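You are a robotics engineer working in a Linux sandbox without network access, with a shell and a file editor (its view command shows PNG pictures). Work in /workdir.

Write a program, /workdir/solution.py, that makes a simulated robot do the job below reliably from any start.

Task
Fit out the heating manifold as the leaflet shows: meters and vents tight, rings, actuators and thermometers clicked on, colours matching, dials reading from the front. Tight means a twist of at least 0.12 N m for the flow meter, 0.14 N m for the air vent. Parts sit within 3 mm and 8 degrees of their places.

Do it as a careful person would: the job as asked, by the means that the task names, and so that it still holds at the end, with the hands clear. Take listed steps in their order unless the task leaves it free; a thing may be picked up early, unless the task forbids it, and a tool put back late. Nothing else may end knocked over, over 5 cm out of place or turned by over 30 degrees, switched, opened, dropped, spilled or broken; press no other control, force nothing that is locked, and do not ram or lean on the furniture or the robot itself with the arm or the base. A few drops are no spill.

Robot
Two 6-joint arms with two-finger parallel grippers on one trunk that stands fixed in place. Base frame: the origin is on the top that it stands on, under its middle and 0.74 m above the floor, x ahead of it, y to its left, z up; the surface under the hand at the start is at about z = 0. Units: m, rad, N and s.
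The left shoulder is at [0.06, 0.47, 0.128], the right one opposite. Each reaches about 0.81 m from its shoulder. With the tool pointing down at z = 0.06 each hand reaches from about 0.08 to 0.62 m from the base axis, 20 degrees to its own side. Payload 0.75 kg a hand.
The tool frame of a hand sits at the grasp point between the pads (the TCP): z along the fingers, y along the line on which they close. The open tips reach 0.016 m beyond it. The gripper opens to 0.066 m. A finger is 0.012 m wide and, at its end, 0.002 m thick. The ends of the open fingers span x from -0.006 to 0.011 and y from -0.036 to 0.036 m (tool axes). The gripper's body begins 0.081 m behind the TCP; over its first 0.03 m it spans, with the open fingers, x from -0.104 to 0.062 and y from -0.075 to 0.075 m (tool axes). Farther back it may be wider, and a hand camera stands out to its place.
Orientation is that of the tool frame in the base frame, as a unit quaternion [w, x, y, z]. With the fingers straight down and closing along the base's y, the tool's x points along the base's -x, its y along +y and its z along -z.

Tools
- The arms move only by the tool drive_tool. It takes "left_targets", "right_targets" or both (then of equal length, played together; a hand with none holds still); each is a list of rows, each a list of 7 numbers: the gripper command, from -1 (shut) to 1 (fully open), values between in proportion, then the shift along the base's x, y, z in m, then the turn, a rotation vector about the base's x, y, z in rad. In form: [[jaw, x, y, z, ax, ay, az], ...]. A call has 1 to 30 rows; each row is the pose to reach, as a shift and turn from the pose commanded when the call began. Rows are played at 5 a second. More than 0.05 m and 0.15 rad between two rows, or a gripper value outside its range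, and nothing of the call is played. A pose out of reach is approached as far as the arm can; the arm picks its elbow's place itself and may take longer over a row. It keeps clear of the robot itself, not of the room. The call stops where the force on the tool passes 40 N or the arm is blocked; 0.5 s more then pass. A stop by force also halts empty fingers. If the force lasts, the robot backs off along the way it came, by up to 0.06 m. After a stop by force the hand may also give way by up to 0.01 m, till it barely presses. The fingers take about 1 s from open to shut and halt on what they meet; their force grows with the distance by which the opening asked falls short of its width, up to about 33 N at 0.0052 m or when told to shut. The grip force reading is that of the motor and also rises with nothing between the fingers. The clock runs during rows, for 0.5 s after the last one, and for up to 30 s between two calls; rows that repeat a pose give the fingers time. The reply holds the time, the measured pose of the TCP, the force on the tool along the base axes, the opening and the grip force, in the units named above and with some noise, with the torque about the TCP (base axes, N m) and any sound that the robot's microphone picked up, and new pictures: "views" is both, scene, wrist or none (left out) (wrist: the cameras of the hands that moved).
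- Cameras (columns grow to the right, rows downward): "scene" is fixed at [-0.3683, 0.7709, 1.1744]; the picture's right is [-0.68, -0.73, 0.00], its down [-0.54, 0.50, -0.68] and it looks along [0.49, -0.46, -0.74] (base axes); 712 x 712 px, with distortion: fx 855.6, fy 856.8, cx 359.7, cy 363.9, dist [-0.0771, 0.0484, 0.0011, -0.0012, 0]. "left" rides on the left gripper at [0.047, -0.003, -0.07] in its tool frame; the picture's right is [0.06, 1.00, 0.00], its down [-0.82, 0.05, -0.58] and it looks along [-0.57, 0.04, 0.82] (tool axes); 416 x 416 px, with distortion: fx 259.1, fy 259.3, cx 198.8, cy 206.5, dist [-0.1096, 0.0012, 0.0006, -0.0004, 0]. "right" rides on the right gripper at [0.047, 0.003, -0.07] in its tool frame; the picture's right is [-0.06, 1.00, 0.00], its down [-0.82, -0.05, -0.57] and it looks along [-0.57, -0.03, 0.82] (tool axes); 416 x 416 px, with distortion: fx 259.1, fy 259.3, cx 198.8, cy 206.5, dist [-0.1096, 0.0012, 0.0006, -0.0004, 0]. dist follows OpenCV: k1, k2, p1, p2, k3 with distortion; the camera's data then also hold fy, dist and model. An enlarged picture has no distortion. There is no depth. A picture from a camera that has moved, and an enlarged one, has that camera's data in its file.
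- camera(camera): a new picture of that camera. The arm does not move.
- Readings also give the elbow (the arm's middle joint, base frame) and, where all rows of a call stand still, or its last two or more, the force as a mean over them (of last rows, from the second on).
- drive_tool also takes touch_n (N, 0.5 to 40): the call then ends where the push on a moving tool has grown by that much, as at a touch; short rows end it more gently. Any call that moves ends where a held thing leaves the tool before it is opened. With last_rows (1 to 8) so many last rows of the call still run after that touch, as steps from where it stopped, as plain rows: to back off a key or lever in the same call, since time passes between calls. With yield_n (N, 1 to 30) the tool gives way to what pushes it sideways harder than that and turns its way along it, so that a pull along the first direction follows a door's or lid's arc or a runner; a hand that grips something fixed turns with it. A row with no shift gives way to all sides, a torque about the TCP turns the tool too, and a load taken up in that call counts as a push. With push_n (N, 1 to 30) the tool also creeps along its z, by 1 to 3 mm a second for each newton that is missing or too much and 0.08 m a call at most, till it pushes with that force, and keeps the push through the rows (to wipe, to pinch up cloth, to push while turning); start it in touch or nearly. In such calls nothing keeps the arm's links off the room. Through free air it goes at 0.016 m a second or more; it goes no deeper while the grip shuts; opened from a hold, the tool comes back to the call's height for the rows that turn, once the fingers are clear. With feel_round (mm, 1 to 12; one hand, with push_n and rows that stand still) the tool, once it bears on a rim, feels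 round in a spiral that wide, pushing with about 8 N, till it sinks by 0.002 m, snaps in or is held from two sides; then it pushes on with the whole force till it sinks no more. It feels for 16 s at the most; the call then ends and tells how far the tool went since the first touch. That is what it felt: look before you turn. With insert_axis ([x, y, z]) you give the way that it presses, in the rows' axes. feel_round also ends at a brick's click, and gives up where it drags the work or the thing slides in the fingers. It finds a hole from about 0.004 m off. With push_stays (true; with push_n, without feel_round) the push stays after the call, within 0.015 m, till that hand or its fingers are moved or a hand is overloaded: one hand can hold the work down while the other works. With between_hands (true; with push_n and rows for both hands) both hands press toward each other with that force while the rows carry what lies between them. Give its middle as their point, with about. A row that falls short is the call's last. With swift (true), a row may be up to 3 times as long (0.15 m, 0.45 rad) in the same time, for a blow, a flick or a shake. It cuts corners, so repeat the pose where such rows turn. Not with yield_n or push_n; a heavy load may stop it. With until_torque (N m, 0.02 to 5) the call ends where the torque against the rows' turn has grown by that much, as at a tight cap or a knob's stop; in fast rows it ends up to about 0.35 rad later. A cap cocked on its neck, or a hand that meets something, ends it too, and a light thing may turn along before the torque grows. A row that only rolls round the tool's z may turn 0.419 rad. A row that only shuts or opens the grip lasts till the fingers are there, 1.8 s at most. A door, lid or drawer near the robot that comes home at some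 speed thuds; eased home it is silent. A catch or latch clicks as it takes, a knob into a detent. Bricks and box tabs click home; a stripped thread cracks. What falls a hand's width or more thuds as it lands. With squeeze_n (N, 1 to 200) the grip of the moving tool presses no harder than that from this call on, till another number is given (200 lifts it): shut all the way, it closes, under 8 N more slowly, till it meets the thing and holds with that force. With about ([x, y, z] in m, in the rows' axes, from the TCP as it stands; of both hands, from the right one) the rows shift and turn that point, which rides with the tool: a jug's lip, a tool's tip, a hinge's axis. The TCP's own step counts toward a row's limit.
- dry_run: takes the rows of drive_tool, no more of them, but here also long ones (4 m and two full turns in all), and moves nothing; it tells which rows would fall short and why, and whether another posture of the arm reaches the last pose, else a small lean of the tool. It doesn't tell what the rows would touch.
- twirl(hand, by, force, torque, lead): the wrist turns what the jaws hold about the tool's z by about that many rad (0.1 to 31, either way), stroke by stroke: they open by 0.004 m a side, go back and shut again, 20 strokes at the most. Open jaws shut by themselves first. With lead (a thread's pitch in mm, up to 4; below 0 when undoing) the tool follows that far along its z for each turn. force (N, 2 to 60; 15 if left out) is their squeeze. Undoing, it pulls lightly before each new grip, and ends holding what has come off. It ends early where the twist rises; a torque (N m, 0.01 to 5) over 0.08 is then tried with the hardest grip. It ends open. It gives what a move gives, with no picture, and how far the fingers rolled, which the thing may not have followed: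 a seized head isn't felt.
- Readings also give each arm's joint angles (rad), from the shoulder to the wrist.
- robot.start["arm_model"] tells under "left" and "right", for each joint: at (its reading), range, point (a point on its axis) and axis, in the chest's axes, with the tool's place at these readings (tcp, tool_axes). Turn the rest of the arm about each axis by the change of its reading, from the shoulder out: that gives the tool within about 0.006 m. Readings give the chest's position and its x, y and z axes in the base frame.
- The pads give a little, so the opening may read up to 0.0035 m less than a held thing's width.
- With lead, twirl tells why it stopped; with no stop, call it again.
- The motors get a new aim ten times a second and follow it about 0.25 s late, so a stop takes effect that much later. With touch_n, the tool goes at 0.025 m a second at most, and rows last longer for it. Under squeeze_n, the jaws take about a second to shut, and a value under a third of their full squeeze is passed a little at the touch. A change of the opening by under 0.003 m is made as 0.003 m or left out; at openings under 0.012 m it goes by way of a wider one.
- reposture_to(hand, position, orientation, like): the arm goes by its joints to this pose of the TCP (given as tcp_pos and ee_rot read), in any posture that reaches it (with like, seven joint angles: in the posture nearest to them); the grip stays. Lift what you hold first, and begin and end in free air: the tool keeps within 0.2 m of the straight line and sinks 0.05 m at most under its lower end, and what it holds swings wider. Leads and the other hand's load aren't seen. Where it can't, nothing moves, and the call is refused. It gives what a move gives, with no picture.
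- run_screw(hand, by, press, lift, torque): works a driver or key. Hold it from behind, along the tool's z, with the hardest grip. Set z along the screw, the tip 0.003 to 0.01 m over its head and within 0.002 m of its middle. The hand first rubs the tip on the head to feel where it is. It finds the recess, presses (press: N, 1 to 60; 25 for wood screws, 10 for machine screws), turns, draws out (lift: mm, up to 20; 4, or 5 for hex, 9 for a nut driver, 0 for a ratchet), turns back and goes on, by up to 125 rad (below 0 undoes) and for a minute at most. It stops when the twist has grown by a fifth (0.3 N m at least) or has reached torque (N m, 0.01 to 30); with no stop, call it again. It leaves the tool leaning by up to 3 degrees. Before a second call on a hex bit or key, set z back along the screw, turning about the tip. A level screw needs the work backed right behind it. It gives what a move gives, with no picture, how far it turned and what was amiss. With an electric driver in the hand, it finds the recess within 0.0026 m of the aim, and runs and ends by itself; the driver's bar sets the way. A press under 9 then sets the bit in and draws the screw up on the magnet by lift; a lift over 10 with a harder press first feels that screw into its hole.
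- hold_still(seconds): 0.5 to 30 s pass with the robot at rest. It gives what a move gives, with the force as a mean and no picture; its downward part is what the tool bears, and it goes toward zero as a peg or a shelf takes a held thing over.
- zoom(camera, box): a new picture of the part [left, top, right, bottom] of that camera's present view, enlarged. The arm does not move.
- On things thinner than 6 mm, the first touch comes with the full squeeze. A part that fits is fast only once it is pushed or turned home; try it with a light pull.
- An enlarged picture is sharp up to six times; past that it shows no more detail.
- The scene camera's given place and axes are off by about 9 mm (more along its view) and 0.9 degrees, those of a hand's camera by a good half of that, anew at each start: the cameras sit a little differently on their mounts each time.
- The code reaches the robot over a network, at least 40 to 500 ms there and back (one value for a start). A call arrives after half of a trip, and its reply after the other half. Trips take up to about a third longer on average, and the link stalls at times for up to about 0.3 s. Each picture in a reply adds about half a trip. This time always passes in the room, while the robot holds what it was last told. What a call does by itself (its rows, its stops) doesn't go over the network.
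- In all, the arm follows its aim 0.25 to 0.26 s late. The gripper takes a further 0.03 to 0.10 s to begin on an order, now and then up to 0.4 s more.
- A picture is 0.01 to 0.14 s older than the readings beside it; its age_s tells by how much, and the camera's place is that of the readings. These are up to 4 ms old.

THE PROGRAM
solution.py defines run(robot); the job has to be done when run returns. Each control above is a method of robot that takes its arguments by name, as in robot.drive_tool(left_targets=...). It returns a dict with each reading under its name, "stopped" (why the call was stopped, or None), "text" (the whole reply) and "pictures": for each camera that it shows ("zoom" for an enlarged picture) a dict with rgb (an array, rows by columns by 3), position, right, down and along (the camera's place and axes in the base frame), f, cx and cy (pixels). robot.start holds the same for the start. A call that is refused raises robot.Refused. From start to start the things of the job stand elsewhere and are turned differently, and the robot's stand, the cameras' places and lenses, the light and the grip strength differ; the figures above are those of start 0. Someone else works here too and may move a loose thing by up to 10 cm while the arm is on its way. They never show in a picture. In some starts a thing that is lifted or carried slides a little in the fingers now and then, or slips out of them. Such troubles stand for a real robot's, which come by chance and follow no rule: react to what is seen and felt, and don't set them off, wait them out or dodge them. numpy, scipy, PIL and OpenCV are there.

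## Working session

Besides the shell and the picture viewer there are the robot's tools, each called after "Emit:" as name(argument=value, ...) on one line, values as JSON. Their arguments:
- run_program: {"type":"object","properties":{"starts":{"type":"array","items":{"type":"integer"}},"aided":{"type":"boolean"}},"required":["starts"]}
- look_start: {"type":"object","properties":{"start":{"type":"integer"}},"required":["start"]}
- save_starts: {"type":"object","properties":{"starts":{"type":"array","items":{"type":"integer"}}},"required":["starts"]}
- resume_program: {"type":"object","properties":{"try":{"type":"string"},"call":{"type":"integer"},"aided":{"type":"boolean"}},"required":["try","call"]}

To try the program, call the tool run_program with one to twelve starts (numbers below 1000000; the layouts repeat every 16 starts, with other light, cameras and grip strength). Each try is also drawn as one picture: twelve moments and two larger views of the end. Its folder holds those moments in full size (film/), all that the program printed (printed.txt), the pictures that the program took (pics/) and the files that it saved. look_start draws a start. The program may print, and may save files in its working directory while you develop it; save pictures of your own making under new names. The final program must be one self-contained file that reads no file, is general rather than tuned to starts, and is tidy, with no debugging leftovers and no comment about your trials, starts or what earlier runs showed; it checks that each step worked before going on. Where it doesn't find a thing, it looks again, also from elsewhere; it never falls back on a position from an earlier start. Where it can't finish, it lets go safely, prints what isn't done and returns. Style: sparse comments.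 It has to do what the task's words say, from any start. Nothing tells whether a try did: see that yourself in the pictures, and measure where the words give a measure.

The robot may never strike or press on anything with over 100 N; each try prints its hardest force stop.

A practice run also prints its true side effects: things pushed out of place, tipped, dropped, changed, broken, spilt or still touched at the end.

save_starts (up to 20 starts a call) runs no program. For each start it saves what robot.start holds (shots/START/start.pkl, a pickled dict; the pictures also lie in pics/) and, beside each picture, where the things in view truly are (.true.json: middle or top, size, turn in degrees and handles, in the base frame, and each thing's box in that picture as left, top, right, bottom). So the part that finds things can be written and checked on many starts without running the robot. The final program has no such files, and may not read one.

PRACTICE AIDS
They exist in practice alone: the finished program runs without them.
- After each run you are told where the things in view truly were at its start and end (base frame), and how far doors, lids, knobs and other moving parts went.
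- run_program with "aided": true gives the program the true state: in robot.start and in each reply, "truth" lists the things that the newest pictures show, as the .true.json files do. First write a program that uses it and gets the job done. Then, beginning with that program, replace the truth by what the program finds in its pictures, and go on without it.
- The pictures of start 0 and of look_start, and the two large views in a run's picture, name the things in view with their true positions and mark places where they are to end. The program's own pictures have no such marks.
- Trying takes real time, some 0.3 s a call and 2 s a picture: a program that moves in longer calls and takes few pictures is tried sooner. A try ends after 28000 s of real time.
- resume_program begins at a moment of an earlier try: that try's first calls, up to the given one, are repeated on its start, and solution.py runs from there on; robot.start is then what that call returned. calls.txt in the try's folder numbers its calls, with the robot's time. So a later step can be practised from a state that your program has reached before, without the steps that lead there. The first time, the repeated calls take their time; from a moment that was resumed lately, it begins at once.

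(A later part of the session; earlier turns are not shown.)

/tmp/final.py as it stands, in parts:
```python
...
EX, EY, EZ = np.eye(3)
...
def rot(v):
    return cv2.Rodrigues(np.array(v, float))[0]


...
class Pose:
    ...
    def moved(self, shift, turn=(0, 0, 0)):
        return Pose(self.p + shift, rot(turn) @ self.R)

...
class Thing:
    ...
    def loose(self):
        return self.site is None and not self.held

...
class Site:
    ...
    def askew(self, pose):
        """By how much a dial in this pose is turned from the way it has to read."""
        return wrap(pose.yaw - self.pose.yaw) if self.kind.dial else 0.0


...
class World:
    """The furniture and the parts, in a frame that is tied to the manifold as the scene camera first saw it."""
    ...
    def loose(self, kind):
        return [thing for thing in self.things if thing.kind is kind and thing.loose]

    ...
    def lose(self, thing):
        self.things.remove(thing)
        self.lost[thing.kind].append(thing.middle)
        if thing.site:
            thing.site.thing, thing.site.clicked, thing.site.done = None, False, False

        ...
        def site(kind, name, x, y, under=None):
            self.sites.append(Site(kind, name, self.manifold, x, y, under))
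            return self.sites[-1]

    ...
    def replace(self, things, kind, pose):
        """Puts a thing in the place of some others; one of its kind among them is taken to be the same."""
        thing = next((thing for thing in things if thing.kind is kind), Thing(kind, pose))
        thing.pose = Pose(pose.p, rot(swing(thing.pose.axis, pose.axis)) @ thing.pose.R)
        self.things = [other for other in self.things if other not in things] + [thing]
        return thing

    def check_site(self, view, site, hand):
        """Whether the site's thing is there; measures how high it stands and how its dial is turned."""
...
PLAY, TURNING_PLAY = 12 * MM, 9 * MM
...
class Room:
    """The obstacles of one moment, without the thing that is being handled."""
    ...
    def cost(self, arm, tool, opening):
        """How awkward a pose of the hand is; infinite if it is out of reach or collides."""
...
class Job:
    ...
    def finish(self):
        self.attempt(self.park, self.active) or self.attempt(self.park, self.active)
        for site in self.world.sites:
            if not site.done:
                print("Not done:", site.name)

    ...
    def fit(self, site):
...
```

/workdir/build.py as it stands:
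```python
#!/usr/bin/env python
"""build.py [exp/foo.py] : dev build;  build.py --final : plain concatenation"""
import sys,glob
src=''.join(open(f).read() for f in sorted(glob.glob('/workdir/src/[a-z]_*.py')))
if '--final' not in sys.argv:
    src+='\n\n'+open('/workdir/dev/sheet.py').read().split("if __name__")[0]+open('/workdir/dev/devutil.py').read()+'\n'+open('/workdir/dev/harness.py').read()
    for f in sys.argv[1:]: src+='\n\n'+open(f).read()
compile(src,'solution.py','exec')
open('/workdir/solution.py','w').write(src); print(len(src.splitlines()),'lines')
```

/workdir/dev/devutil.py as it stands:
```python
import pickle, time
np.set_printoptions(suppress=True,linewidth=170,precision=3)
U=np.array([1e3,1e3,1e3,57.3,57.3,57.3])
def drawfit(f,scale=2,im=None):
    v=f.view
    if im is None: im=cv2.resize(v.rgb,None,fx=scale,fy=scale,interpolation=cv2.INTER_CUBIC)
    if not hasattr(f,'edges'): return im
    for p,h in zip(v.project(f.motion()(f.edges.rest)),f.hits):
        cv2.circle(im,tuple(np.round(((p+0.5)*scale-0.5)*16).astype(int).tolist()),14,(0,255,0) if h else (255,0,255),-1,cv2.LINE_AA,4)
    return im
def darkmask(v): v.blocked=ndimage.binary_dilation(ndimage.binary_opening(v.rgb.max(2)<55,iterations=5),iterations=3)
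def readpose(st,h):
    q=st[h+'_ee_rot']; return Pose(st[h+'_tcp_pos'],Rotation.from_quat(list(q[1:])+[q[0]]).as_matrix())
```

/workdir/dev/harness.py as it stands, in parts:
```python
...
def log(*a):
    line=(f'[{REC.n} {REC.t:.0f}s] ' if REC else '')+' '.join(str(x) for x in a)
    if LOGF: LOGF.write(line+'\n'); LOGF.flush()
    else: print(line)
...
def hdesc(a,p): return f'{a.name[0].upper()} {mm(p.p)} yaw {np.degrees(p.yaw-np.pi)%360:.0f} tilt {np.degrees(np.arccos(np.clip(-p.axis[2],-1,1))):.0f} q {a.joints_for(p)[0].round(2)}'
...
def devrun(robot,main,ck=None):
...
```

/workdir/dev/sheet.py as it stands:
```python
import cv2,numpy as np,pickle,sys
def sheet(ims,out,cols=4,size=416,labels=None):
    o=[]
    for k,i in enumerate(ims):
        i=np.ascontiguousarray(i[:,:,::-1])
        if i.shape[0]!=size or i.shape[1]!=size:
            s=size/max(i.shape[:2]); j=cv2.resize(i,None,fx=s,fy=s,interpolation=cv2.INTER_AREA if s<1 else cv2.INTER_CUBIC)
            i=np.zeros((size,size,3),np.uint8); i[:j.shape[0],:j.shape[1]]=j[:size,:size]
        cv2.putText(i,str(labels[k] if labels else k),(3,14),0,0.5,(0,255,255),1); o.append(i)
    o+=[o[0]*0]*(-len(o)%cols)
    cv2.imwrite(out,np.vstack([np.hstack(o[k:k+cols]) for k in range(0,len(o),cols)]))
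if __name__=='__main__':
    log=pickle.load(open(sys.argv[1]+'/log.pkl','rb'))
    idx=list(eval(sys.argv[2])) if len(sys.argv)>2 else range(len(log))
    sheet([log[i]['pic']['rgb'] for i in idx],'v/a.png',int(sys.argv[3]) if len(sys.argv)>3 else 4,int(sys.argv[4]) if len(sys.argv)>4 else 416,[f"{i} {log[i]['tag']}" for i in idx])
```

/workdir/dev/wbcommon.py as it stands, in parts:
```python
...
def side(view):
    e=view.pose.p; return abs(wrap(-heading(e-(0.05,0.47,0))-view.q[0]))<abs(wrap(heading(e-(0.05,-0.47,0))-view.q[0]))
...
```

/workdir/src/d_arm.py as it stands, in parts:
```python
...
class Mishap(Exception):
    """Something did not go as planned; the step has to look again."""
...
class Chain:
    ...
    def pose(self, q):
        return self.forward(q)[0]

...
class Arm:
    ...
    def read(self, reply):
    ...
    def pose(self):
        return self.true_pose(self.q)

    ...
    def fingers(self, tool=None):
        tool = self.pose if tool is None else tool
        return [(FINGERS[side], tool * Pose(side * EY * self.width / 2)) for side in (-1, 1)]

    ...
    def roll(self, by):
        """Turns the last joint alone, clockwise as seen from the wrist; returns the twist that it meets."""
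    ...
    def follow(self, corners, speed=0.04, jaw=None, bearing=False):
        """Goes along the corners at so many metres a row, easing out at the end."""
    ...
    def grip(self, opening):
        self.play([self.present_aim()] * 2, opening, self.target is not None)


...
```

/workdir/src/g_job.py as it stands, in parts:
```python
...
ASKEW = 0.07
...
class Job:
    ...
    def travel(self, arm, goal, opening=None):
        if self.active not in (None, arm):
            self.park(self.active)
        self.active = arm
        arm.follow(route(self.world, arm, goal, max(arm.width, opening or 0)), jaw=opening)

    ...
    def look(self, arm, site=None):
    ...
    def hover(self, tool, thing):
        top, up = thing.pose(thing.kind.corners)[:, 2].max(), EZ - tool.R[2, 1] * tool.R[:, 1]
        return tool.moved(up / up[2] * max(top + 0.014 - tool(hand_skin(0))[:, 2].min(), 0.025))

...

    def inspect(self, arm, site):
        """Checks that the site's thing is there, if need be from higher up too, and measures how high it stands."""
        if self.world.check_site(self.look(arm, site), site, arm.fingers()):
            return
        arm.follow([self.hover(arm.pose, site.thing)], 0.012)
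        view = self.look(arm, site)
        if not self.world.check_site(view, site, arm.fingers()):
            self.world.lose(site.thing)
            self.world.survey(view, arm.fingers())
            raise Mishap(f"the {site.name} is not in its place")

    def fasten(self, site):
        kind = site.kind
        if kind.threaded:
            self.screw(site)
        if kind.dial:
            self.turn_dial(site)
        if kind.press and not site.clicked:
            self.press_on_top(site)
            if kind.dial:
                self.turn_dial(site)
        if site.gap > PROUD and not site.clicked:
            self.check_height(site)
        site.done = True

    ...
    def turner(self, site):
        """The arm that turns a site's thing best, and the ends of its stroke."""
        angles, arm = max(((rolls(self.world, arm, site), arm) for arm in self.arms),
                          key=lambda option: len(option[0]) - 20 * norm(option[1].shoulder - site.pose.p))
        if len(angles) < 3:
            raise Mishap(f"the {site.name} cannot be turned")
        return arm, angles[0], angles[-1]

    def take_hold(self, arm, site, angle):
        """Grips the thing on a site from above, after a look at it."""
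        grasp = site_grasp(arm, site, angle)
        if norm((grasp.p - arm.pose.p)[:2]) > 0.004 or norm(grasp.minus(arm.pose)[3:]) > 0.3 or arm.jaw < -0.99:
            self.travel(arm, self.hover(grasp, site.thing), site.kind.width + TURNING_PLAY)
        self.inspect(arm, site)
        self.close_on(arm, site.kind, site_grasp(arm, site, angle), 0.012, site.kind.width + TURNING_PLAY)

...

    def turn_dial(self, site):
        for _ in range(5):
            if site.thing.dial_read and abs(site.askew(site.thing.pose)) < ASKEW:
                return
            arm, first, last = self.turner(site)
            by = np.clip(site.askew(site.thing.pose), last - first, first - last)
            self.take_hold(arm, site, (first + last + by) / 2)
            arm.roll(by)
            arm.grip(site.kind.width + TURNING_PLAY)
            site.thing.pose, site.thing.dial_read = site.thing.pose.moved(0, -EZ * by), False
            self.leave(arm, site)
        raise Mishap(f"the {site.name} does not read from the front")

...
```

View /workdir/v/a.png

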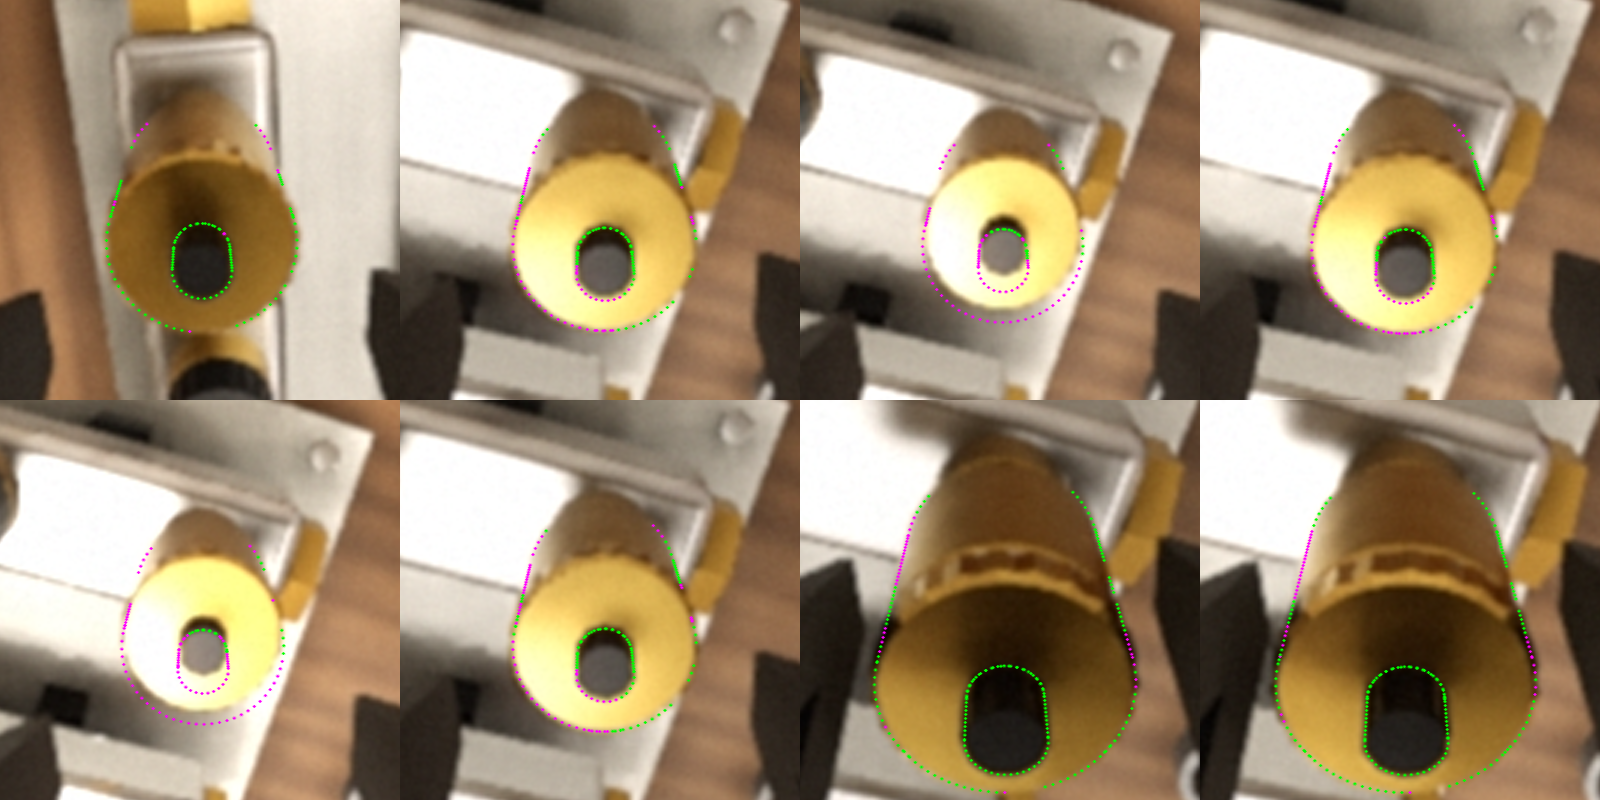

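```bash
cd /workdir && cat src/f_plan.py
```

```text
# ---------------------------------------------------------------- planning

YAWS = np.arange(24) * np.pi / 12
TILTS = (0, 0.2, -0.2, 0.45, -0.45, 0.7, -0.7, 0.87)
BANKS = (0, 0.3, -0.3, 0.55, -0.55)
PLAY, TURNING_PLAY = 12 * MM, 9 * MM
MARGINS = np.interp(hand_skin(0)[:, 2], [-0.081, TIP], [0.02, 0.005])
NOWHERE = (np.inf, None)
# The cost of setting a thing down on the way.
DETOUR = 10


def cheapest(options):
    return min(options, key=lambda option: option[0], default=NOWHERE)


def slant(hold):
    """The angle between the fingers and the axis of what they hold; 0 for a grip from its top."""
    return float(np.arctan2(hold.axis[0], -hold.axis[2]))


class Room:
    """The obstacles of one moment, without the thing that is being handled."""

    def __init__(self, world, but=None):
        bodies = [(EASEL_BULK if solids is EASEL else solids, pose) for solids, pose in world.bodies([but])]
        bodies += world.robot
        self.shunned = world.shunned
        self.solids = [(solid, pose.inv()) for solids, pose in bodies for solid in solids]
        corners = [pose(solid.corners) for solids, pose in bodies for solid in solids]
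        self.low, self.high = (np.array([limit(c, 0) for c in corners]) for limit in (np.min, np.max))

    def shares(self, points, margins):
        """For the table and each obstacle near by, the smallest share of a margin that the points leave."""
        margins = np.broadcast_to(margins, len(points))
        shares = [np.min(points[:, 2] / margins)]
        low, high = points.min(0) - margins.max(), points.max(0) + margins.max()
        for k in np.flatnonzero(np.all((self.low < high) & (self.high > low), 1)):
            solid, inverse = self.solids[k]
            near = points[:, 2] - margins < self.high[k, 2]
            if near.any():
                shares.append(np.min(solid.distance(inverse(points[near])) / margins[near]))
        return np.minimum(shares, 1)

    def space(self, points):
        return np.min([solid.distance(inverse(points)) for solid, inverse in self.solids], 0)

    def cost(self, arm, tool, opening):
        """How awkward a pose of the hand is; infinite if it is out of reach or collides."""
        q, slack = arm.joints_for(tool, 0)
        if slack < 0.006 or not arm.allows(q):
            return np.inf
        shares = self.shares(tool(hand_skin(opening)), MARGINS)
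        if shares.min() < 0.15 or arm.cramp(tool) > 0.015:
            return np.inf
        apart = np.array([norm(tool.minus(other) / np.repeat([0.04, 0.6], 3)) for other in self.shunned])
        failures = np.sum(2 * np.exp(-apart ** 2) + 4 * (apart < 0.25))
        posture = 0.2 * q[3] ** 2 + 2 * max(0.6 - q[4], 0) + 0.06 * q[5] ** 2 + 20 * max(0.025 - slack, 0)
        leaning = 3 * (1 + tool.axis[2]) + 4 * abs(tool.R[2, 1])
        crowding = 200 * max(arm.cramp(tool) + 0.015, 0) + 1.5 * DETOUR * arm.passes_trunk(tool)
        return 3 * np.sum((1 - shares) ** 2) + posture + leaning + crowding + failures


def grasps(thing, arm):
    """Poses of the hand that take a thing across its diameter; round a lying one the hand may bank."""
    kind, pose = thing.kind, thing.pose
    floor = max(pose(kind.corners)[:, 2].min(), -0.7 * MM) + 2 * MM
    tips = np.array([(x * MM, side * (kind.width + PLAY) / 2, TIP) for x in (-1.5, 8.7) for side in (-1, 1)])
    yaws = YAWS[np.abs(np.cos(YAWS) * pose.axis[1] - np.sin(YAWS) * pose.axis[0]) < 0.135]
    for yaw, tilt, bank in itertools.product(yaws, TILTS, BANKS if abs(pose.axis[2]) < 0.9 else [0]):
        tool = hand_pose(pose(EZ * (kind.grip + 5 * MM)), yaw, tilt)
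        across = tool.R[:, 1]
        tool = tool.moved(0, swing(across, across - (across @ pose.axis) * pose.axis)).moved(0, pose.axis * bank)
        angle = abs(slant(tool.inv() * pose))
        tool.p -= tool.R @ (2.5 * MM, 0, TIP - (5 + 3 * np.sin(angle)) * MM)
        if angle < 1.2:
            tool.p += pose.axis * max(kind.grip - (pose.inv() * tool)(tips)[:, 2].min(), 0)
        tool.p += tool.axis * np.clip((floor - tool(tips)[:, 2].min()) / tool.axis[2], -4.5 * MM, 0)
        if thing.upright:
            # Close to the arm's foot the fingertips only just span the thing's axis.
            out = np.cross(across, EZ) * np.sign(np.cross(across, EZ) @ (tool.p - arm.shoulder))
            tool.p += out * max(min(arm.cramp(tool) + 0.015, np.max((pose.p - tool(tips)) @ out) - 3 * MM), 0)
        yield tool


class Plan:
    """Finds the next move that brings a thing nearer to a site: onto it, upright within reach, or onto its side."""

    def __init__(self, world, arms, thing, site):
        self.arms, self.thing, self.kind, self.site = arms, thing, thing.kind, site
        self.room = Room(world, thing)
        self.middle, self.trunk = world.manifold.p, world.robot[0][1].p
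        self.opening = self.kind.width + PLAY
        self.known = {}

    def remembered(self, method, arm, hold):
        yaw = round(heading(hold.inv().R[:, 1]) / 0.1) if self.kind.dial else 0
        key = method.__name__, arm.name, round(slant(hold) / 0.05), yaw
            self.known[key] = method(arm, hold)

    def turned(self, hold, tilt):
        """The orientations in which a held thing can be let go with its axis at this tilt."""
        carried = Pose(R=DOWN) * hold
        turn = swing(carried.axis, [np.copysign(np.sin(tilt), carried.axis[0]), 0, np.cos(tilt)])
        return [rot(EZ * yaw) @ rot(turn) @ carried.R for yaw in YAWS] if norm(turn) < 1.15 else []

    def onto_site(self, arm, hold):
        """Cost and pose of the hand where it lets go of the thing on its site."""
        kind, p = self.kind, self.site.pose.p
        if abs(slant(hold)) > (0.8 if kind.dial else 0.3):
            return NOWHERE
        options = []
        for R in [self.site.pose.R] * kind.dial + self.turned(hold, 0):
            tool = Pose([*p[:2], kind.entered if kind.threaded else kind.seat], R) * hold.inv()
            if arm.reaches(Pose([*p[:2], kind.rim + 3 * MM], R) * hold.inv(), 0.003):
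                blind = 1 + tool.R[:, 0] @ unit((self.middle - p) * (1, 1, 0))
                askew = abs(self.site.askew(tool * hold))
                cost = self.room.cost(arm, tool, self.opening) + 0.25 * blind + 6 * (askew > 0.01) + askew
                options.append((cost, tool))
        return cheapest(options)

    def spots(self, arms):
        """Free places on the table that suit these arms, the best first."""
        grid = np.stack(np.meshgrid(np.arange(0.1, 0.5, 0.02), np.arange(-0.56, 0.57, 0.02), 0), -1).reshape(-1, 3)
        space = np.minimum(self.room.space(grid + 0.002 * EZ), self.room.space(grid + 0.05 * EZ)) - self.kind.radius
        cost = np.linalg.norm(grid - self.thing.pose.p * (1, 1, 0), axis=1) - 30 * np.minimum(space, 0.06)
        cost += 12 * np.maximum(0.2 - np.linalg.norm(grid - self.trunk, axis=1), 0)
        for arm in arms:
            reach = np.linalg.norm((grid - arm.shoulder)[:, :2], axis=1)
            cost += 12 * np.maximum(np.abs(reach - 0.36) - 0.08, 0) + 100 * (reach > 0.58)
        for stop in self.site.stops:
            cost += np.linalg.norm((grid - stop)[:, :2], axis=1) < 0.03
        cost[space < 0.008] = np.inf
        spots = []
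        while len(spots) < 4 and cost.min() < 50:
            spots.append(grid[cost.argmin()])
            cost[np.linalg.norm(grid - spots[-1], axis=1) < 0.035] = np.inf
        return spots

    def onward(self, spot):
        """The cost of going on to the site from an upright stand."""
        if tuple(spot) not in self.known:
            self.known[tuple(spot)] = self.best(Thing(self.kind, Pose(spot)), self.onto_site)[0]
        return self.known[tuple(spot)]

    def righting(self, spot, R):
        """The cost of taking the thing from its side steeply enough to stand it up."""
        key = *spot, round(heading(R[:, 2]), 1)
            thing = Thing(self.kind, Pose(spot + EZ * self.kind.resting(R), R))
            self.known[key] = min(self.room.cost(arm, tool, self.opening)
                                  for arm in self.arms for tool in grasps(thing, arm)
                                  if abs(slant(tool.inv() * thing.pose)) < 0.9 and abs(tool.R[2, 1]) < 0.1)

    def setting(self, arm, hold, spot, R):
        tool = Pose(spot + EZ * self.kind.resting(R), R) * hold.inv()
        return self.room.cost(arm, tool, self.opening), tool

    def onto_table(self, arm, hold):
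        """Cost and pose of the hand where it lets go of the thing on the way; a flat one may drop the last bit."""
        kind, angle = self.kind, abs(slant(hold))
        finisher = min(self.arms, key=lambda arm: norm(arm.shoulder - self.site.pose.p))
        tilt = min(angle, 0.8) * (angle > 0.5 and kind.height < kind.width / 2)
        stands = self.turned(hold, tilt) if kind.tilts[0] == 0 else []
        for detours, arms, limit in ((1, {arm, finisher}, DETOUR), (1.5, {arm, finisher}, np.inf), (2, {arm}, None)):
            for spot in self.spots(arms):
                cost, tool = cheapest(self.setting(arm, hold, spot, R) for R in stands)
                if cost < np.inf and (limit is None or self.onward(spot) < limit):
                    return detours * DETOUR + cost + 4 * tilt, tool
        options = []
        for spot, R in itertools.product(self.spots({arm}), self.turned(hold, kind.side)):
            cost, tool = self.setting(arm, hold, spot, R)
            if cost < np.inf:
                options.append((3 * DETOUR + cost + self.righting(spot, R), tool))
        return cheapest(options)

    def anywhere(self, arm, hold):
        """A pose in which the thing, however it hangs from the upright hand, is just above a free spot."""
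        options = []
        for spot, yaw in itertools.product(self.spots({arm}), YAWS):
            tool = hand_pose(spot, yaw)
            tool.p[2] = max(self.kind.resting((tool * hold).R) - (tool.R @ hold.p)[2], TIP + 0.003)
            options.append((self.room.cost(arm, tool, self.opening), tool))
        return cheapest(options)

    def shove(self, whole_room):
        """Cost, arm, pose and way with which shut fingers push a lying thing lengthways to where it can be taken."""
        thing, kind, options = self.thing, self.kind, []
        rolled = kind.height > kind.width and abs(thing.pose.axis[2]) < 0.3
        for length in (0.04, -0.04, 0.08, -0.08) * bool(rolled):
            way = length * unit(thing.pose.axis * (1, 1, 0))
            swept = np.concatenate([thing.pose(kind.corners) + way * k / 4 for k in range(1, 5)])
            freed = Thing(kind, thing.pose.moved(way))
            taking = min(self.room.cost(arm, tool, self.opening) for arm in self.arms for tool in grasps(freed, arm))
            if taking == np.inf or self.room.space(swept).min() < -0.003:
                continue
            behind = thing.middle - unit(way) * (kind.height / 2 + 0.012) - EZ * 0.15 * kind.width
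            way += unit(way) * 0.008
            for arm, yaw, tilt in itertools.product(self.arms, YAWS, TILTS):
                tool = hand_pose(behind, yaw, tilt) * Pose(-EZ * TIP)
                pushing = whole_room.cost(arm, tool, 0) + self.room.cost(arm, tool.moved(way), 0)
                options += [(taking + pushing, arm, tool, way)] * bool(pushing < np.inf)
        options.sort(key=lambda option: option[0])
        return next((option for option in options[:30] if option[1].permits(option[2], 0)), NOWHERE)

    def best(self, thing, destination):
        """Cost, arm and grasp with which a thing gets to a destination most easily."""
        options = []
        for arm in self.arms:
            if norm((thing.middle - arm.shoulder)[:2]) < 0.72:
                options += [(self.room.cost(arm, tool, self.opening), arm, tool) for tool in grasps(thing, arm)]
        best = np.inf, None, None
        for cost, arm, tool in sorted(options, key=lambda option: option[0]):
            if cost + DETOUR * (destination == self.onto_table) >= best[0]:
                break
            cost += self.remembered(destination, arm, tool.inv() * thing.pose)[0]
            if cost < best[0] and arm.permits(tool, self.opening):
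                best = cost, arm, tool
        return best


def site_grasp(arm, site, angle):
    """The grasp from above of the thing on a site, with the hand turned by an angle against its arm."""
    p = np.r_[site.pose.p[:2], max(site.thing.pose.p[2], site.kind.seat) + site.kind.grip + 2 * MM + TIP]
    return hand_pose(p, heading(p - arm.shoulder) + angle)


def rolls(world, arm, site):
    """The widest range of the last joint through which an arm can turn the thing on a site."""
    room, angles = Room(world, site.thing), np.linspace(2.7, -2.7, 19)
    seated = EZ * min(site.kind.seat - site.thing.pose.p[2], 0) * site.kind.threaded
    free = [room.cost(arm, site_grasp(arm, site, angle).moved(seated), site.kind.width + TURNING_PLAY) < np.inf
            for angle in angles]
    runs, count = ndimage.label(free)
    return max((angles[runs == k + 1] for k in range(count)), key=len, default=[])


def route(world, arm, goal, opening, margin=0.022):
    """Corners of a way to the goal that is no higher and no more roundabout than it has to be."""
    room, start, rng = Room(world, arm.held), arm.pose, np.random.default_rng(0)
    outline = hand_skin(opening)
    if arm.held:
        outline = np.r_[outline, arm.hold(arm.held.kind.corners)]

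    def raised(pose, height, reach=1.0, scatter=0.0):
        out = (pose.p - arm.shoulder + rng.normal(size=3) * scatter) * (1, 1, 0)
        p = arm.shoulder + unit(out) * np.clip(norm(out), 0.22 * (scatter > 0), reach)
        return Pose([*p[:2], pose.p[2] + max(height - pose(outline)[:, 2].min(), 0)], pose.R)

    heights = [0.0] * (norm((goal.p - start.p)[:2]) < 0.03) + [0.08, 0.11, 0.15, 0.19, 0.23]
    plain = itertools.product(heights, (1.0, 0.4, 0.3), [0])
    roundabout = itertools.product((0.15, 0.19), (0.55, 0.4), [0.1] * 50)
    best = 0.1, None
    for height, reach, scatter in itertools.chain(plain, roundabout):
        if best[0] >= (0.4 if scatter else 1):
            break
        first, last = height - scatter * rng.uniform(0, 1.3, 2)
        corners = [raised(start, first), raised(start, height, reach, scatter), raised(goal, height, reach, scatter),
                   raised(goal, last)]
        way = arm.way(corners[1:], arm.joints_for(arm.within_reach(corners[0]))[0], 0.025)
        share = 1.0
        for q in way[np.argsort(-np.abs(np.arange(len(way)) - len(way) / 2))]:
            allowed = arm.allows(q) or not scatter
            share = min(share, room.shares(arm.true_pose(q)(outline), margin).min()) if allowed else 0
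            if share <= best[0]:
                break
        if share > best[0]:
            best = share + 0.05, corners + [goal]
    if best[1] is None:
        raise Mishap("no free way")
    return best[1]


def lookout(world, arms, active, points, weights):
    """The arm and pose that show most of the weighted points, and the share of each weight that is left then."""
    options = []
    for arm, reach, azimuth, turn in itertools.product(arms, (0.2, 0.3, 0.4, 0.5), np.arange(-5, 6) * 0.33,
                                                       (0, 0.9, -0.9, 1.8, -1.8)):
        tool = hand_pose(arm.shoulder * (1, 1, 0) + rot(EZ * azimuth) @ (reach, 0, 0.175), azimuth + turn, -0.2)
        local = (tool * arm.true_mount).inv()(points)
        distance = np.linalg.norm(local, axis=1)
        seen = np.all(np.abs(local[:, :2]) < 0.7 * local[:, 2:], 1) * np.clip((SIGHT - 0.02 - distance) / 0.08, 0, 1)
        effort = 1 + 0.15 * (arm is not active) + 0.3 * norm(tool.p - arm.pose.p) + 0.02 * abs(turn)
        options.append((seen * np.where(local[:, 1] < 0, 1, 0.5) @ weights / effort, effort, arm, tool, seen))
    room, best, tried = Room(world), (0, None, None, None), 0
    for _, effort, arm, tool, seen in sorted(options, key=lambda option: -option[0]):
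        if arm.reaches(tool) and room.shares(tool(hand_skin(OPEN)), 0.03).min() > 0.99:
            eye = tool(arm.true_mount.p)
            distance = np.linalg.norm(points - eye, axis=1)
            fingers = [(FINGERS[side], tool * Pose(side * EY * OPEN / 2)) for side in (-1, 1)]
            clear = cast(world.bodies() + world.robot + fingers, eye, (points - eye) / distance[:, None])[0] > distance
            left = 1 - seen * np.where(clear, 0.93, 0.4)
            best = max(best, (seen * clear @ weights / effort, arm, tool, left), key=lambda option: option[0])
            tried += 1
            if tried == 14:
                break
    return best[1:]
```

```bash
cd /workdir && sed -n 1,77p src/a_geom.py; grep -nE "^class |^def |    def " src/d_arm.py; sed -n '/def follow/,/def bear/p' src/d_arm.py; sed -n 446,475p runs/060_start8039/log.txt | cut -c1-200
```

```text
import copy
import itertools
import re

import numpy as np
import cv2
from scipy import ndimage
from scipy.optimize import linear_sum_assignment
from scipy.spatial import ConvexHull
from scipy.spatial.transform import Rotation

MM = 0.001
EX, EY, EZ = np.eye(3)
DOWN = np.diag([-1.0, 1.0, -1.0])


# ---------------------------------------------------------------- geometry

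def rot(v):
    return cv2.Rodrigues(np.array(v, float))[0]


def rotvec(R):
    return Rotation.from_matrix(R).as_rotvec()


def norm(v):
    return float(np.linalg.norm(v))


def unit(v):
    return np.asarray(v, float) / max(norm(v), 1e-12)


def wrap(a):
    return (a + np.pi) % (2 * np.pi) - np.pi


def swing(a, b):
    """The smallest rotation vector that turns direction a into b."""
    axis = np.cross(a, b)
    return unit(axis) * np.arctan2(norm(axis), np.dot(a, b))


def heading(v):
    return float(np.arctan2(v[1], v[0]))


class Pose:
    def __init__(self, p=(0, 0, 0), R=None):
        self.p = np.array(p, float)
        self.R = np.eye(3) if R is None else np.array(R, float)

    def __mul__(self, other):
        return Pose(self(other.p), self.R @ other.R)

    def __call__(self, points):
        return np.asarray(points, float) @ self.R.T + self.p

    def inv(self):
        return Pose(-self.p @ self.R, self.R.T)

    def moved(self, shift, turn=(0, 0, 0)):
        return Pose(self.p + shift, rot(turn) @ self.R)

    def minus(self, other):
        return np.r_[self.p - other.p, rotvec(self.R @ other.R.T)]

    @property
    def axis(self):
        return self.R[:, 2]

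    @property
    def yaw(self):
        return heading(self.R[:, 0])


18:class Mishap(Exception):
22:def floats(values):
26:def about(point, v):
31:class Chain:
34:    def __init__(self, model, chest):
48:    def forward(self, q):
57:    def pose(self, q):
60:    def jacobian(self, q, point=None):
64:    def inverse(self, pose, polish=2):
66:        def elevation(v):
89:class Arm:
92:    def __init__(self, robot, name):
106:    def read(self, reply):
117:    def forget(self):
121:    def base(self):
125:    def shoulder(self):
128:    def true_pose(self, q):
132:    def pose(self):
136:    def true_mount(self):
139:    def joints_for(self, pose, polish=2):
143:    def allows(self, q):
147:    def cramp(self, tool):
151:    def near_trunk(self, tool):
154:    def passes_trunk(self, tool):
159:    def reaches(self, pose, spare=0.007):
163:    def within_reach(self, pose):
173:    def camera_model(self, q):
187:    def calibrate(self, q, camera, covariance):
203:    def fingers(self, tool=None):
207:    def look(self):
222:    def sight(self, view, bodies, chosen, on_hand=False, focus=None):
245:    def sight_fingers(self, views):
253:    def lag(self, q, lean):
259:    def present_aim(self):
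263:    def send(self, rows, target):
277:    def play(self, aims, jaw=None, bearing=False):
300:    def roll(self, by):
310:    def anchor(self):
318:    def way(self, corners, start=None, step=0.01):
336:    def permits(self, tool, opening):
350:    def follow(self, corners, speed=0.04, jaw=None, bearing=False):
366:    def nudge(self, goal):
377:    def settle(self, goal, tolerance, point=(0, 0, TIP), tries=3):
386:    def bear(self, goal, force=0.0):
396:    def grip(self, opening):
400:def hand_pose(p, yaw, tilt=0.0):
    def follow(self, corners, speed=0.04, jaw=None, bearing=False):
        """Goes along the corners at so many metres a row, easing out at the end."""
        way = self.way(corners)
        steps = [self.chain.pose(b).minus(self.chain.pose(a)) for a, b in zip(way, way[1:])]
        cost = np.r_[0, np.cumsum([max(norm(s[:3]) / speed, norm(s[3:]) / 0.125, 1e-6) for s in steps])]
        marks, rate = [cost[-1]], min(0.004 / speed, 0.5)
        while marks[-1] > 1e-9:
            marks.append(max(marks[-1] - min(rate, 0.35 + 0.5 * marks[-1]), 0))
            rate = min(2 * rate, 1)
        stops = np.array([np.interp(marks[::-1], cost, way[:, j]) for j in range(6)]).T
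        aims = [self.present_aim()]
        for before, q in zip(stops, stops[1:]):
            self.lean = np.clip(self.lean + (q - before) / 0.001, -1, 1)
            aims.append(q + self.lag(q, self.lean))
        self.play(aims, jaw, bearing)

    def nudge(self, goal):
        """A short move in which each joint that has to turn is taken through its dead band."""
        aims = [self.present_aim()]
        wanted = self.joints_for(goal)[0] - self.q
        turns = np.abs(wanted) > (0.0005, 0.0006, 0.0007, 0.0015, 0.0015, 0.006)
        wanted, self.lean = wanted * turns, np.where(turns, np.sign(wanted), self.lean)
        step = self.chain.jacobian(self.q) @ wanted
        count = int(max(norm(step[:3]) / 0.006, norm(step[3:]) / 0.05)) + 1
        aims += [q + self.lag(q, self.lean) for q in np.linspace(self.q, self.q + wanted, count + 1)[1:]]
        self.play(aims + aims[-1:])

    def settle(self, goal, tolerance, point=(0, 0, TIP), tries=3):
        """Nudges until a point that rides with the tool is where the goal puts it; returns the miss."""
        goal = self.within_reach(goal)
        for left in range(tries, -1, -1):
            miss = norm((goal(point) - self.pose(point)) * (1, 1, 0.5))
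            if not left or miss < tolerance and norm(goal.minus(self.pose)[3:]) < 0.02:
                return miss
            self.nudge(goal)

    def bear(self, goal, force=0.0):
[980 1282s] ===== lock collar for orange real 1043
[980 1282s] -- fetch
[981 1282s]    permits True cramp -401.8 R [136.5  97.   20.1] yaw 90 tilt 11 q [ 1.4   0.77  1.09  0.07  1.09 -0.19] every row is in reach
[981 1282s] choose lock collar@[136.5  96.8  -0.8] tilt 0 R [136.5  97.   20.1] yaw 90 tilt 11 q [ 1.4   0.77  1.09  0.07  1.09 -0.19] cost 1.5
[984 1288s]    sight False 28/1.00 cam change [ 0.   0.2 -0.   0.   0.   0. ] local [0. 0. 0.]
[984 1288s]    lose lock collar@[136.5  96.8  -0.8] tilt 0
[984 1288s]    gone lock collar@[136.5  96.8  -0.8] tilt 0 view 984
[984 1288s] PRINT Trying again after: the lock collar is not where it was seen
[984 1288s] MISHAP w 49.3 R [134.2  98.3  46.7] yaw 90 tilt 12 q [ 1.41  0.75  1.04  0.07  1.16 -0.18]
[985 1290s]    bear 0 miss [-0.1 -2.7 -1.1] F [-2.  -8.1 -1. ] 
[987 1293s] -- fetch
[987 1293s] search [('lock collar', 1)]
[990 1296s]    found lock collar@[111.8  -0.6  -0.7] tilt 0 view 990 range 0.26
[990 1296s] searched, missing []
[991 1296s]    permits True cramp -303.7 R [116.5  -0.6  18.8] yaw 0 tilt 11 q [1.35 0.58 1.44 0.25 1.18 1.25] every row is in reach
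[991 1296s] choose lock collar@[111.8  -0.6  -0.7] tilt 0 R [116.5  -0.6  18.8] yaw 0 tilt 11 q [1.35 0.58 1.44 0.25 1.18 1.25] cost 1.7
[994 1302s]    permits True cramp -303.8 R [116.7  -0.6  18.7] yaw 0 tilt 11 q [1.35 0.58 1.44 0.25 1.18 1.25] every row is in reach
[995 1305s]    settle 0.9 of 2.0 in 0
[996 1306s]    settle 1.0 of 1.1 in 0
[997 1307s]    shut 23.7
[998 1308s] -- deliver
[1001 1314s]    hold ['173/0.68', '172/0.68'] change [ 0.1  0.1 -0.1 -0.  -0.   0. ] slant 11.5 w 23.7 
[1001 1314s]    insert [352.  -68.5  84. ] R [350.8 -63.9 101.9] yaw 105 tilt 11 q [ 0.99  0.67  1.   -0.11  1.62 -0.84]
[1005 1319s]    settle 1.1 of 0.9 in 3
[1007 1323s]    bear 3 miss [-0.3 -0.1 -2.3] F [ 0.1 -0.1  1.1] origin z 112.7
[1009 1326s]    bear 4 miss [-0.1 -0.7 -0.3] F [-4.6 -7.3  3.6] origin z 83.8
[1010 1327s]    bear 0 miss [ 0.5 -0.2  0.1] F [2.7 4.8 1.3] origin z 83.9
[1014 1329s]    site True 81.6 45/0.90 
[1014 1329s] -- fasten
[1014 1329s] done lock collar for orange
```

```bash
cd /workdir && python - <<'EOF'
p='src/g_job.py'; s=open(p).read()
old=s[s.index('    def inspect(self, arm, site):'):s.index('    def fasten(self, site):')]
new='''    def sees(self, arm, site):
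        return self.world.check_site(self.look(arm, site), site, arm.fingers())

    def inspect(self, arm, site):
        """Checks that the site's thing is there and measures how high it stands."""
        if self.sees(arm, site):
            return
        arm.follow([self.hover(arm.pose, site.thing)], 0.012)
        above, there = arm.pose, self.sees(arm, site)
        # Glare may hide it from one side.
        for turn in (1.2, -1.2):
            aside = Pose(site.pose.p, rot(EZ * turn)) * above.moved(-site.pose.p)
            if not there and Room(self.world).cost(arm, aside, arm.width) < np.inf:
                self.travel(arm, aside)
                there = self.sees(arm, site)
                self.travel(arm, above)
        if not there:
            self.world.lose(site.thing)
            self.look(arm)
            raise Mishap(f"the {site.name} is not in its place")

'''
s=s.replace(old,new)
old=s[s.index('    def turn_dial(self, site):'):s.index('            arm.roll(by)\n            arm.grip(site.kind.width + TURNING_PLAY)\n            site.thing.pose')]
new='''    def turn_dial(self, site):
        """Later rounds use other parts of the stroke, and so read the dial from other sides."""
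        for share in (0.5, 0.5, 0.25, 0.75, 0.5):
            if site.thing.dial_read and abs(site.askew(site.thing.pose)) < ASKEW:
                return
            arm, first, last = self.turner(site)
            by = np.clip(site.askew(site.thing.pose), last - first, first - last)
            self.take_hold(arm, site, last + max(by, 0) + share * (first - last - abs(by)))
'''
s=s.replace(old,new)
open(p,'w').write(s)
EOF
diff old/src_058/g_job.py src/g_job.py; ls runs/060_start8039/ | tr '\n' ' '; sed -n '/def roll/,/def anchor/p;/def way/,/def permits/p' src/d_arm.py; grep -n " 619 \|^619 \|^61[0-9] \|^62[0-3] " runs/060_start8039/calls.txt
```

```text
383a384,386
>     def sees(self, arm, site):
>         return self.world.check_site(self.look(arm, site), site, arm.fingers())
> 
385,386c388,389
<         """Checks that the site's thing is there, if need be from higher up too, and measures how high it stands."""
<         if self.world.check_site(self.look(arm, site), site, arm.fingers()):
---
>         """Checks that the site's thing is there and measures how high it stands."""
>         if self.sees(arm, site):
389,390c392,400
<         view = self.look(arm, site)
<         if not self.world.check_site(view, site, arm.fingers()):
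---
>         above, there = arm.pose, self.sees(arm, site)
>         # Glare may hide it from one side.
>         for turn in (1.2, -1.2):
>             aside = Pose(site.pose.p, rot(EZ * turn)) * above.moved(-site.pose.p)
>             if not there and Room(self.world).cost(arm, aside, arm.width) < np.inf:
>                 self.travel(arm, aside)
>                 there = self.sees(arm, site)
>                 self.travel(arm, above)
>         if not there:
392c402
<             self.world.survey(view, arm.fingers())
---
>             self.look(arm)
467c477,478
<         for _ in range(5):
---
>         """Later rounds use other parts of the stroke, and so read the dial from other sides."""
>         for share in (0.5, 0.5, 0.25, 0.75, 0.5):
472c483
<             self.take_hold(arm, site, (first + last + by) / 2)
---
>             self.take_hold(arm, site, last + max(by, 0) + share * (first - last - abs(by)))
calls.pkl calls.txt ck_1014.pkl ck_102.pkl ck_113.pkl ck_125.pkl ck_216.pkl ck_224.pkl ck_237.pkl ck_336.pkl ck_348.pkl ck_362.pkl ck_461.pkl ck_469.pkl ck_483.pkl ck_576.pkl ck_584.pkl ck_596.pkl ck_608.pkl ck_619.pkl ck_628.pkl ck_630.pkl ck_640.pkl ck_643.pkl ck_652.pkl ck_655.pkl ck_665.pkl ck_668.pkl ck_677.pkl ck_680.pkl ck_689.pkl ck_692.pkl ck_701.pkl ck_703.pkl ck_712.pkl ck_715.pkl ck_80.pkl ck_816.pkl ck_825.pkl ck_837.pkl ck_848.pkl ck_858.pkl ck_89.pkl ck_953.pkl ck_962.pkl ck_980.pkl ck_987.pkl ck_998.pkl film film.png log.txt pics printed.txt solution.py v     def roll(self, by):
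        """Turns the last joint alone, clockwise as seen from the wrist; returns the twist that it meets."""
        count, sense = int(abs(by) / 0.415) + 1, np.sign(self.chain.axes[5] @ self.chain.tool.axis)
        rows = [np.r_[0, 0, 0, self.aim[:, 2] * by * (k + 1) / count] for k in range(count)]
        self.lean[5] = sense * np.sign(by)
        stopped = self.send(rows, self.present_aim() + sense * by * np.eye(6)[5])
        if stopped:
            raise Mishap(stopped)
        return -self.torque @ self.reading.axis

    def anchor(self):
    def way(self, corners, start=None, step=0.01):
        """Joint angles along a way from corner to corner (true poses) that bends round the shoulder."""
        way, centre = [self.q if start is None else start], self.shoulder * (1, 1, 0)
        for corner in corners:
            first, last = way[-1], self.joints_for(self.within_reach(corner))[0]
            begin = self.true_pose(first)
            a, b = begin.p - centre, corner.p - centre
            turn = heading(b) - heading(a)
            b, axis = rot(-EZ * turn) @ b, rot(-EZ * turn) @ corner.axis
            count = int(max(norm(corner.p - begin.p), abs(last[5] - first[5]) / 10, norm(axis - begin.axis) / 3) / step)
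            for t in np.arange(1, count + 1) / (count + 1):
                bent = Pose(a + t * (b - a), rot(t * swing(begin.axis, axis)) @ begin.R)
                q = self.joints_for(self.within_reach(Pose(centre, rot(EZ * t * turn)) * bent), 0)[0]
                q[5] = first[5] + t * (last[5] - first[5])
                way.append(q)
            way.append(last)
        return np.array(way)

    def permits(self, tool, opening):
610:610 830.0 s camera
611:611 830.3 s camera
612:612 832.2 s drive_tool
613:613 833.6 s drive_tool
614:614 834.7 s drive_tool
615:615 836.0 s drive_tool
616:616 837.0 s drive_tool
617:617 838.7 s drive_tool
618:618 838.9 s camera
619:619 839.1 s camera
620:620 844.5 s drive_tool
621:621 844.7 s camera
622:622 844.9 s camera
623:623 847.1 s drive_tool
```

```bash
cd /workdir && cat > exp/glare.py <<'EOF'
def main(job):
    w=job.world; S=w.sites
    blind={5:3,6:2,7:3,8:4,10:2,11:3,13:4,14:2,15:3,17:4,18:3}
    check=World.check_site
    def cs(self,view,site,hand):
        k=self.sites.index(site)
        if blind.get(k,0)>0:
            blind[k]-=1; log('   forced miss',hdesc(job.active,job.active.pose)); return False
        return check(self,view,site,hand)
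    World.check_site=cs
    angle=globals()['dial_angle']; rounds=[0]; hold=Job.take_hold
    def th(self,arm,site,a):
        if site is S[19]: rounds[0]+=1; log('   dial round',rounds[0],'angle',round(a,2))
        return hold(self,arm,site,a)
    Job.take_hold=th
    for s in S[4:19]: job.fit(s)
    for t in w.loose(S[19].kind): t.dial_read=False; t.pose=t.pose*Pose(R=rot(EZ*0.9))
    globals()['dial_angle']=lambda *a: None if rounds[0]<4 else angle(*a)
    job.fit(S[19])
    job.finish()
def run(robot): devrun(robot,main,'/workdir/runs/060_start8039/ck_619.pkl')
EOF
python build.py exp/glare.py
```

```text
2419 lines
```

Emit:
resume_program(try="060_start8039", call=619)

```text
start 8039: the program ran to its end; ended at 2210 s after 988 calls; force stops 25, the hardest at 45 N; side effects: none; picture: runs/061_start8039/film.png
truly, at the start (base frame, m): lock collar middle [0.141, 0.104, 0.006], turned 6.0 degrees; lock collar middle [0.557, 0.39, 0.006], turned 94.0 degrees; lock collar middle [0.52, 0.313, 0.006], turned 45.0 degrees; lock collar middle [0.182, -0.088, 0.006], turned 168.0 degrees; flow meter middle [0.399, 0.386, 0.05], turned -101.0 degrees; valve adapter ring middle [0.204, -0.288, 0.006], turned -122.0 degrees; yellow actuator middle [0.223, -0.454, 0.026], turned -86.0 degrees; flow meter middle [0.389, 0.334, 0.05], turned -101.0 degrees; valve adapter ring middle [0.099, -0.321, 0.006], turned -64.0 degrees; green actuator middle [0.402, -0.285, 0.026], turned -79.0 degrees; flow meter middle [0.379, 0.282, 0.05], turned -101.0 degrees; valve adapter ring middle [0.278, -0.268, 0.006], turned -76.0 degrees; orange actuator middle [0.307, -0.411, 0.026], turned -79.0 degrees; flow meter middle [0.369, 0.23, 0.05],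 turned -101.0 degrees; valve adapter ring middle [0.29, -0.348, 0.006], turned -89.0 degrees; purple actuator middle [0.473, -0.323, 0.026], turned -80.0 degrees
truly, at the end (base frame, m): lock collar middle [0.355, -0.062, 0.09], turned 107.0 degrees; lock collar middle [0.355, 0.048, 0.09], turned 5.0 degrees; lock collar middle [0.355, -0.007, 0.09], turned -76.0 degrees; lock collar middle [0.354, -0.117, 0.09], turned -164.0 degrees; flow meter middle [0.355, 0.048, 0.092], turned 170.0 degrees; yellow actuator middle [0.27, 0.048, 0.092], turned -112.0 degrees; flow meter middle [0.355, -0.007, 0.092], turned -116.0 degrees; green actuator middle [0.27, -0.007, 0.092], turned -45.0 degrees; flow meter middle [0.355, -0.062, 0.092], turned 64.0 degrees; orange actuator middle [0.27, -0.062, 0.092], turned -34.0 degrees; flow meter middle [0.355, -0.117, 0.092], turned -85.0 degrees; purple actuator middle [0.27, -0.117, 0.092], turned -35.0 degrees; air vent middle [0.27, -0.173, 0.089], turned -171.0 degrees; red thermometer middle [0.355, 0.105, 0.078], turned -91.0 degrees; air vent middle [0.355, -0.173, 0.089], turned -157.0 degrees; blue thermometer middle [0.27, 0.105, 0.078], turned -90.0 degrees
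calls 1607 pics 221 sim 2210s real 1520s cpu 83s mishaps 16
```

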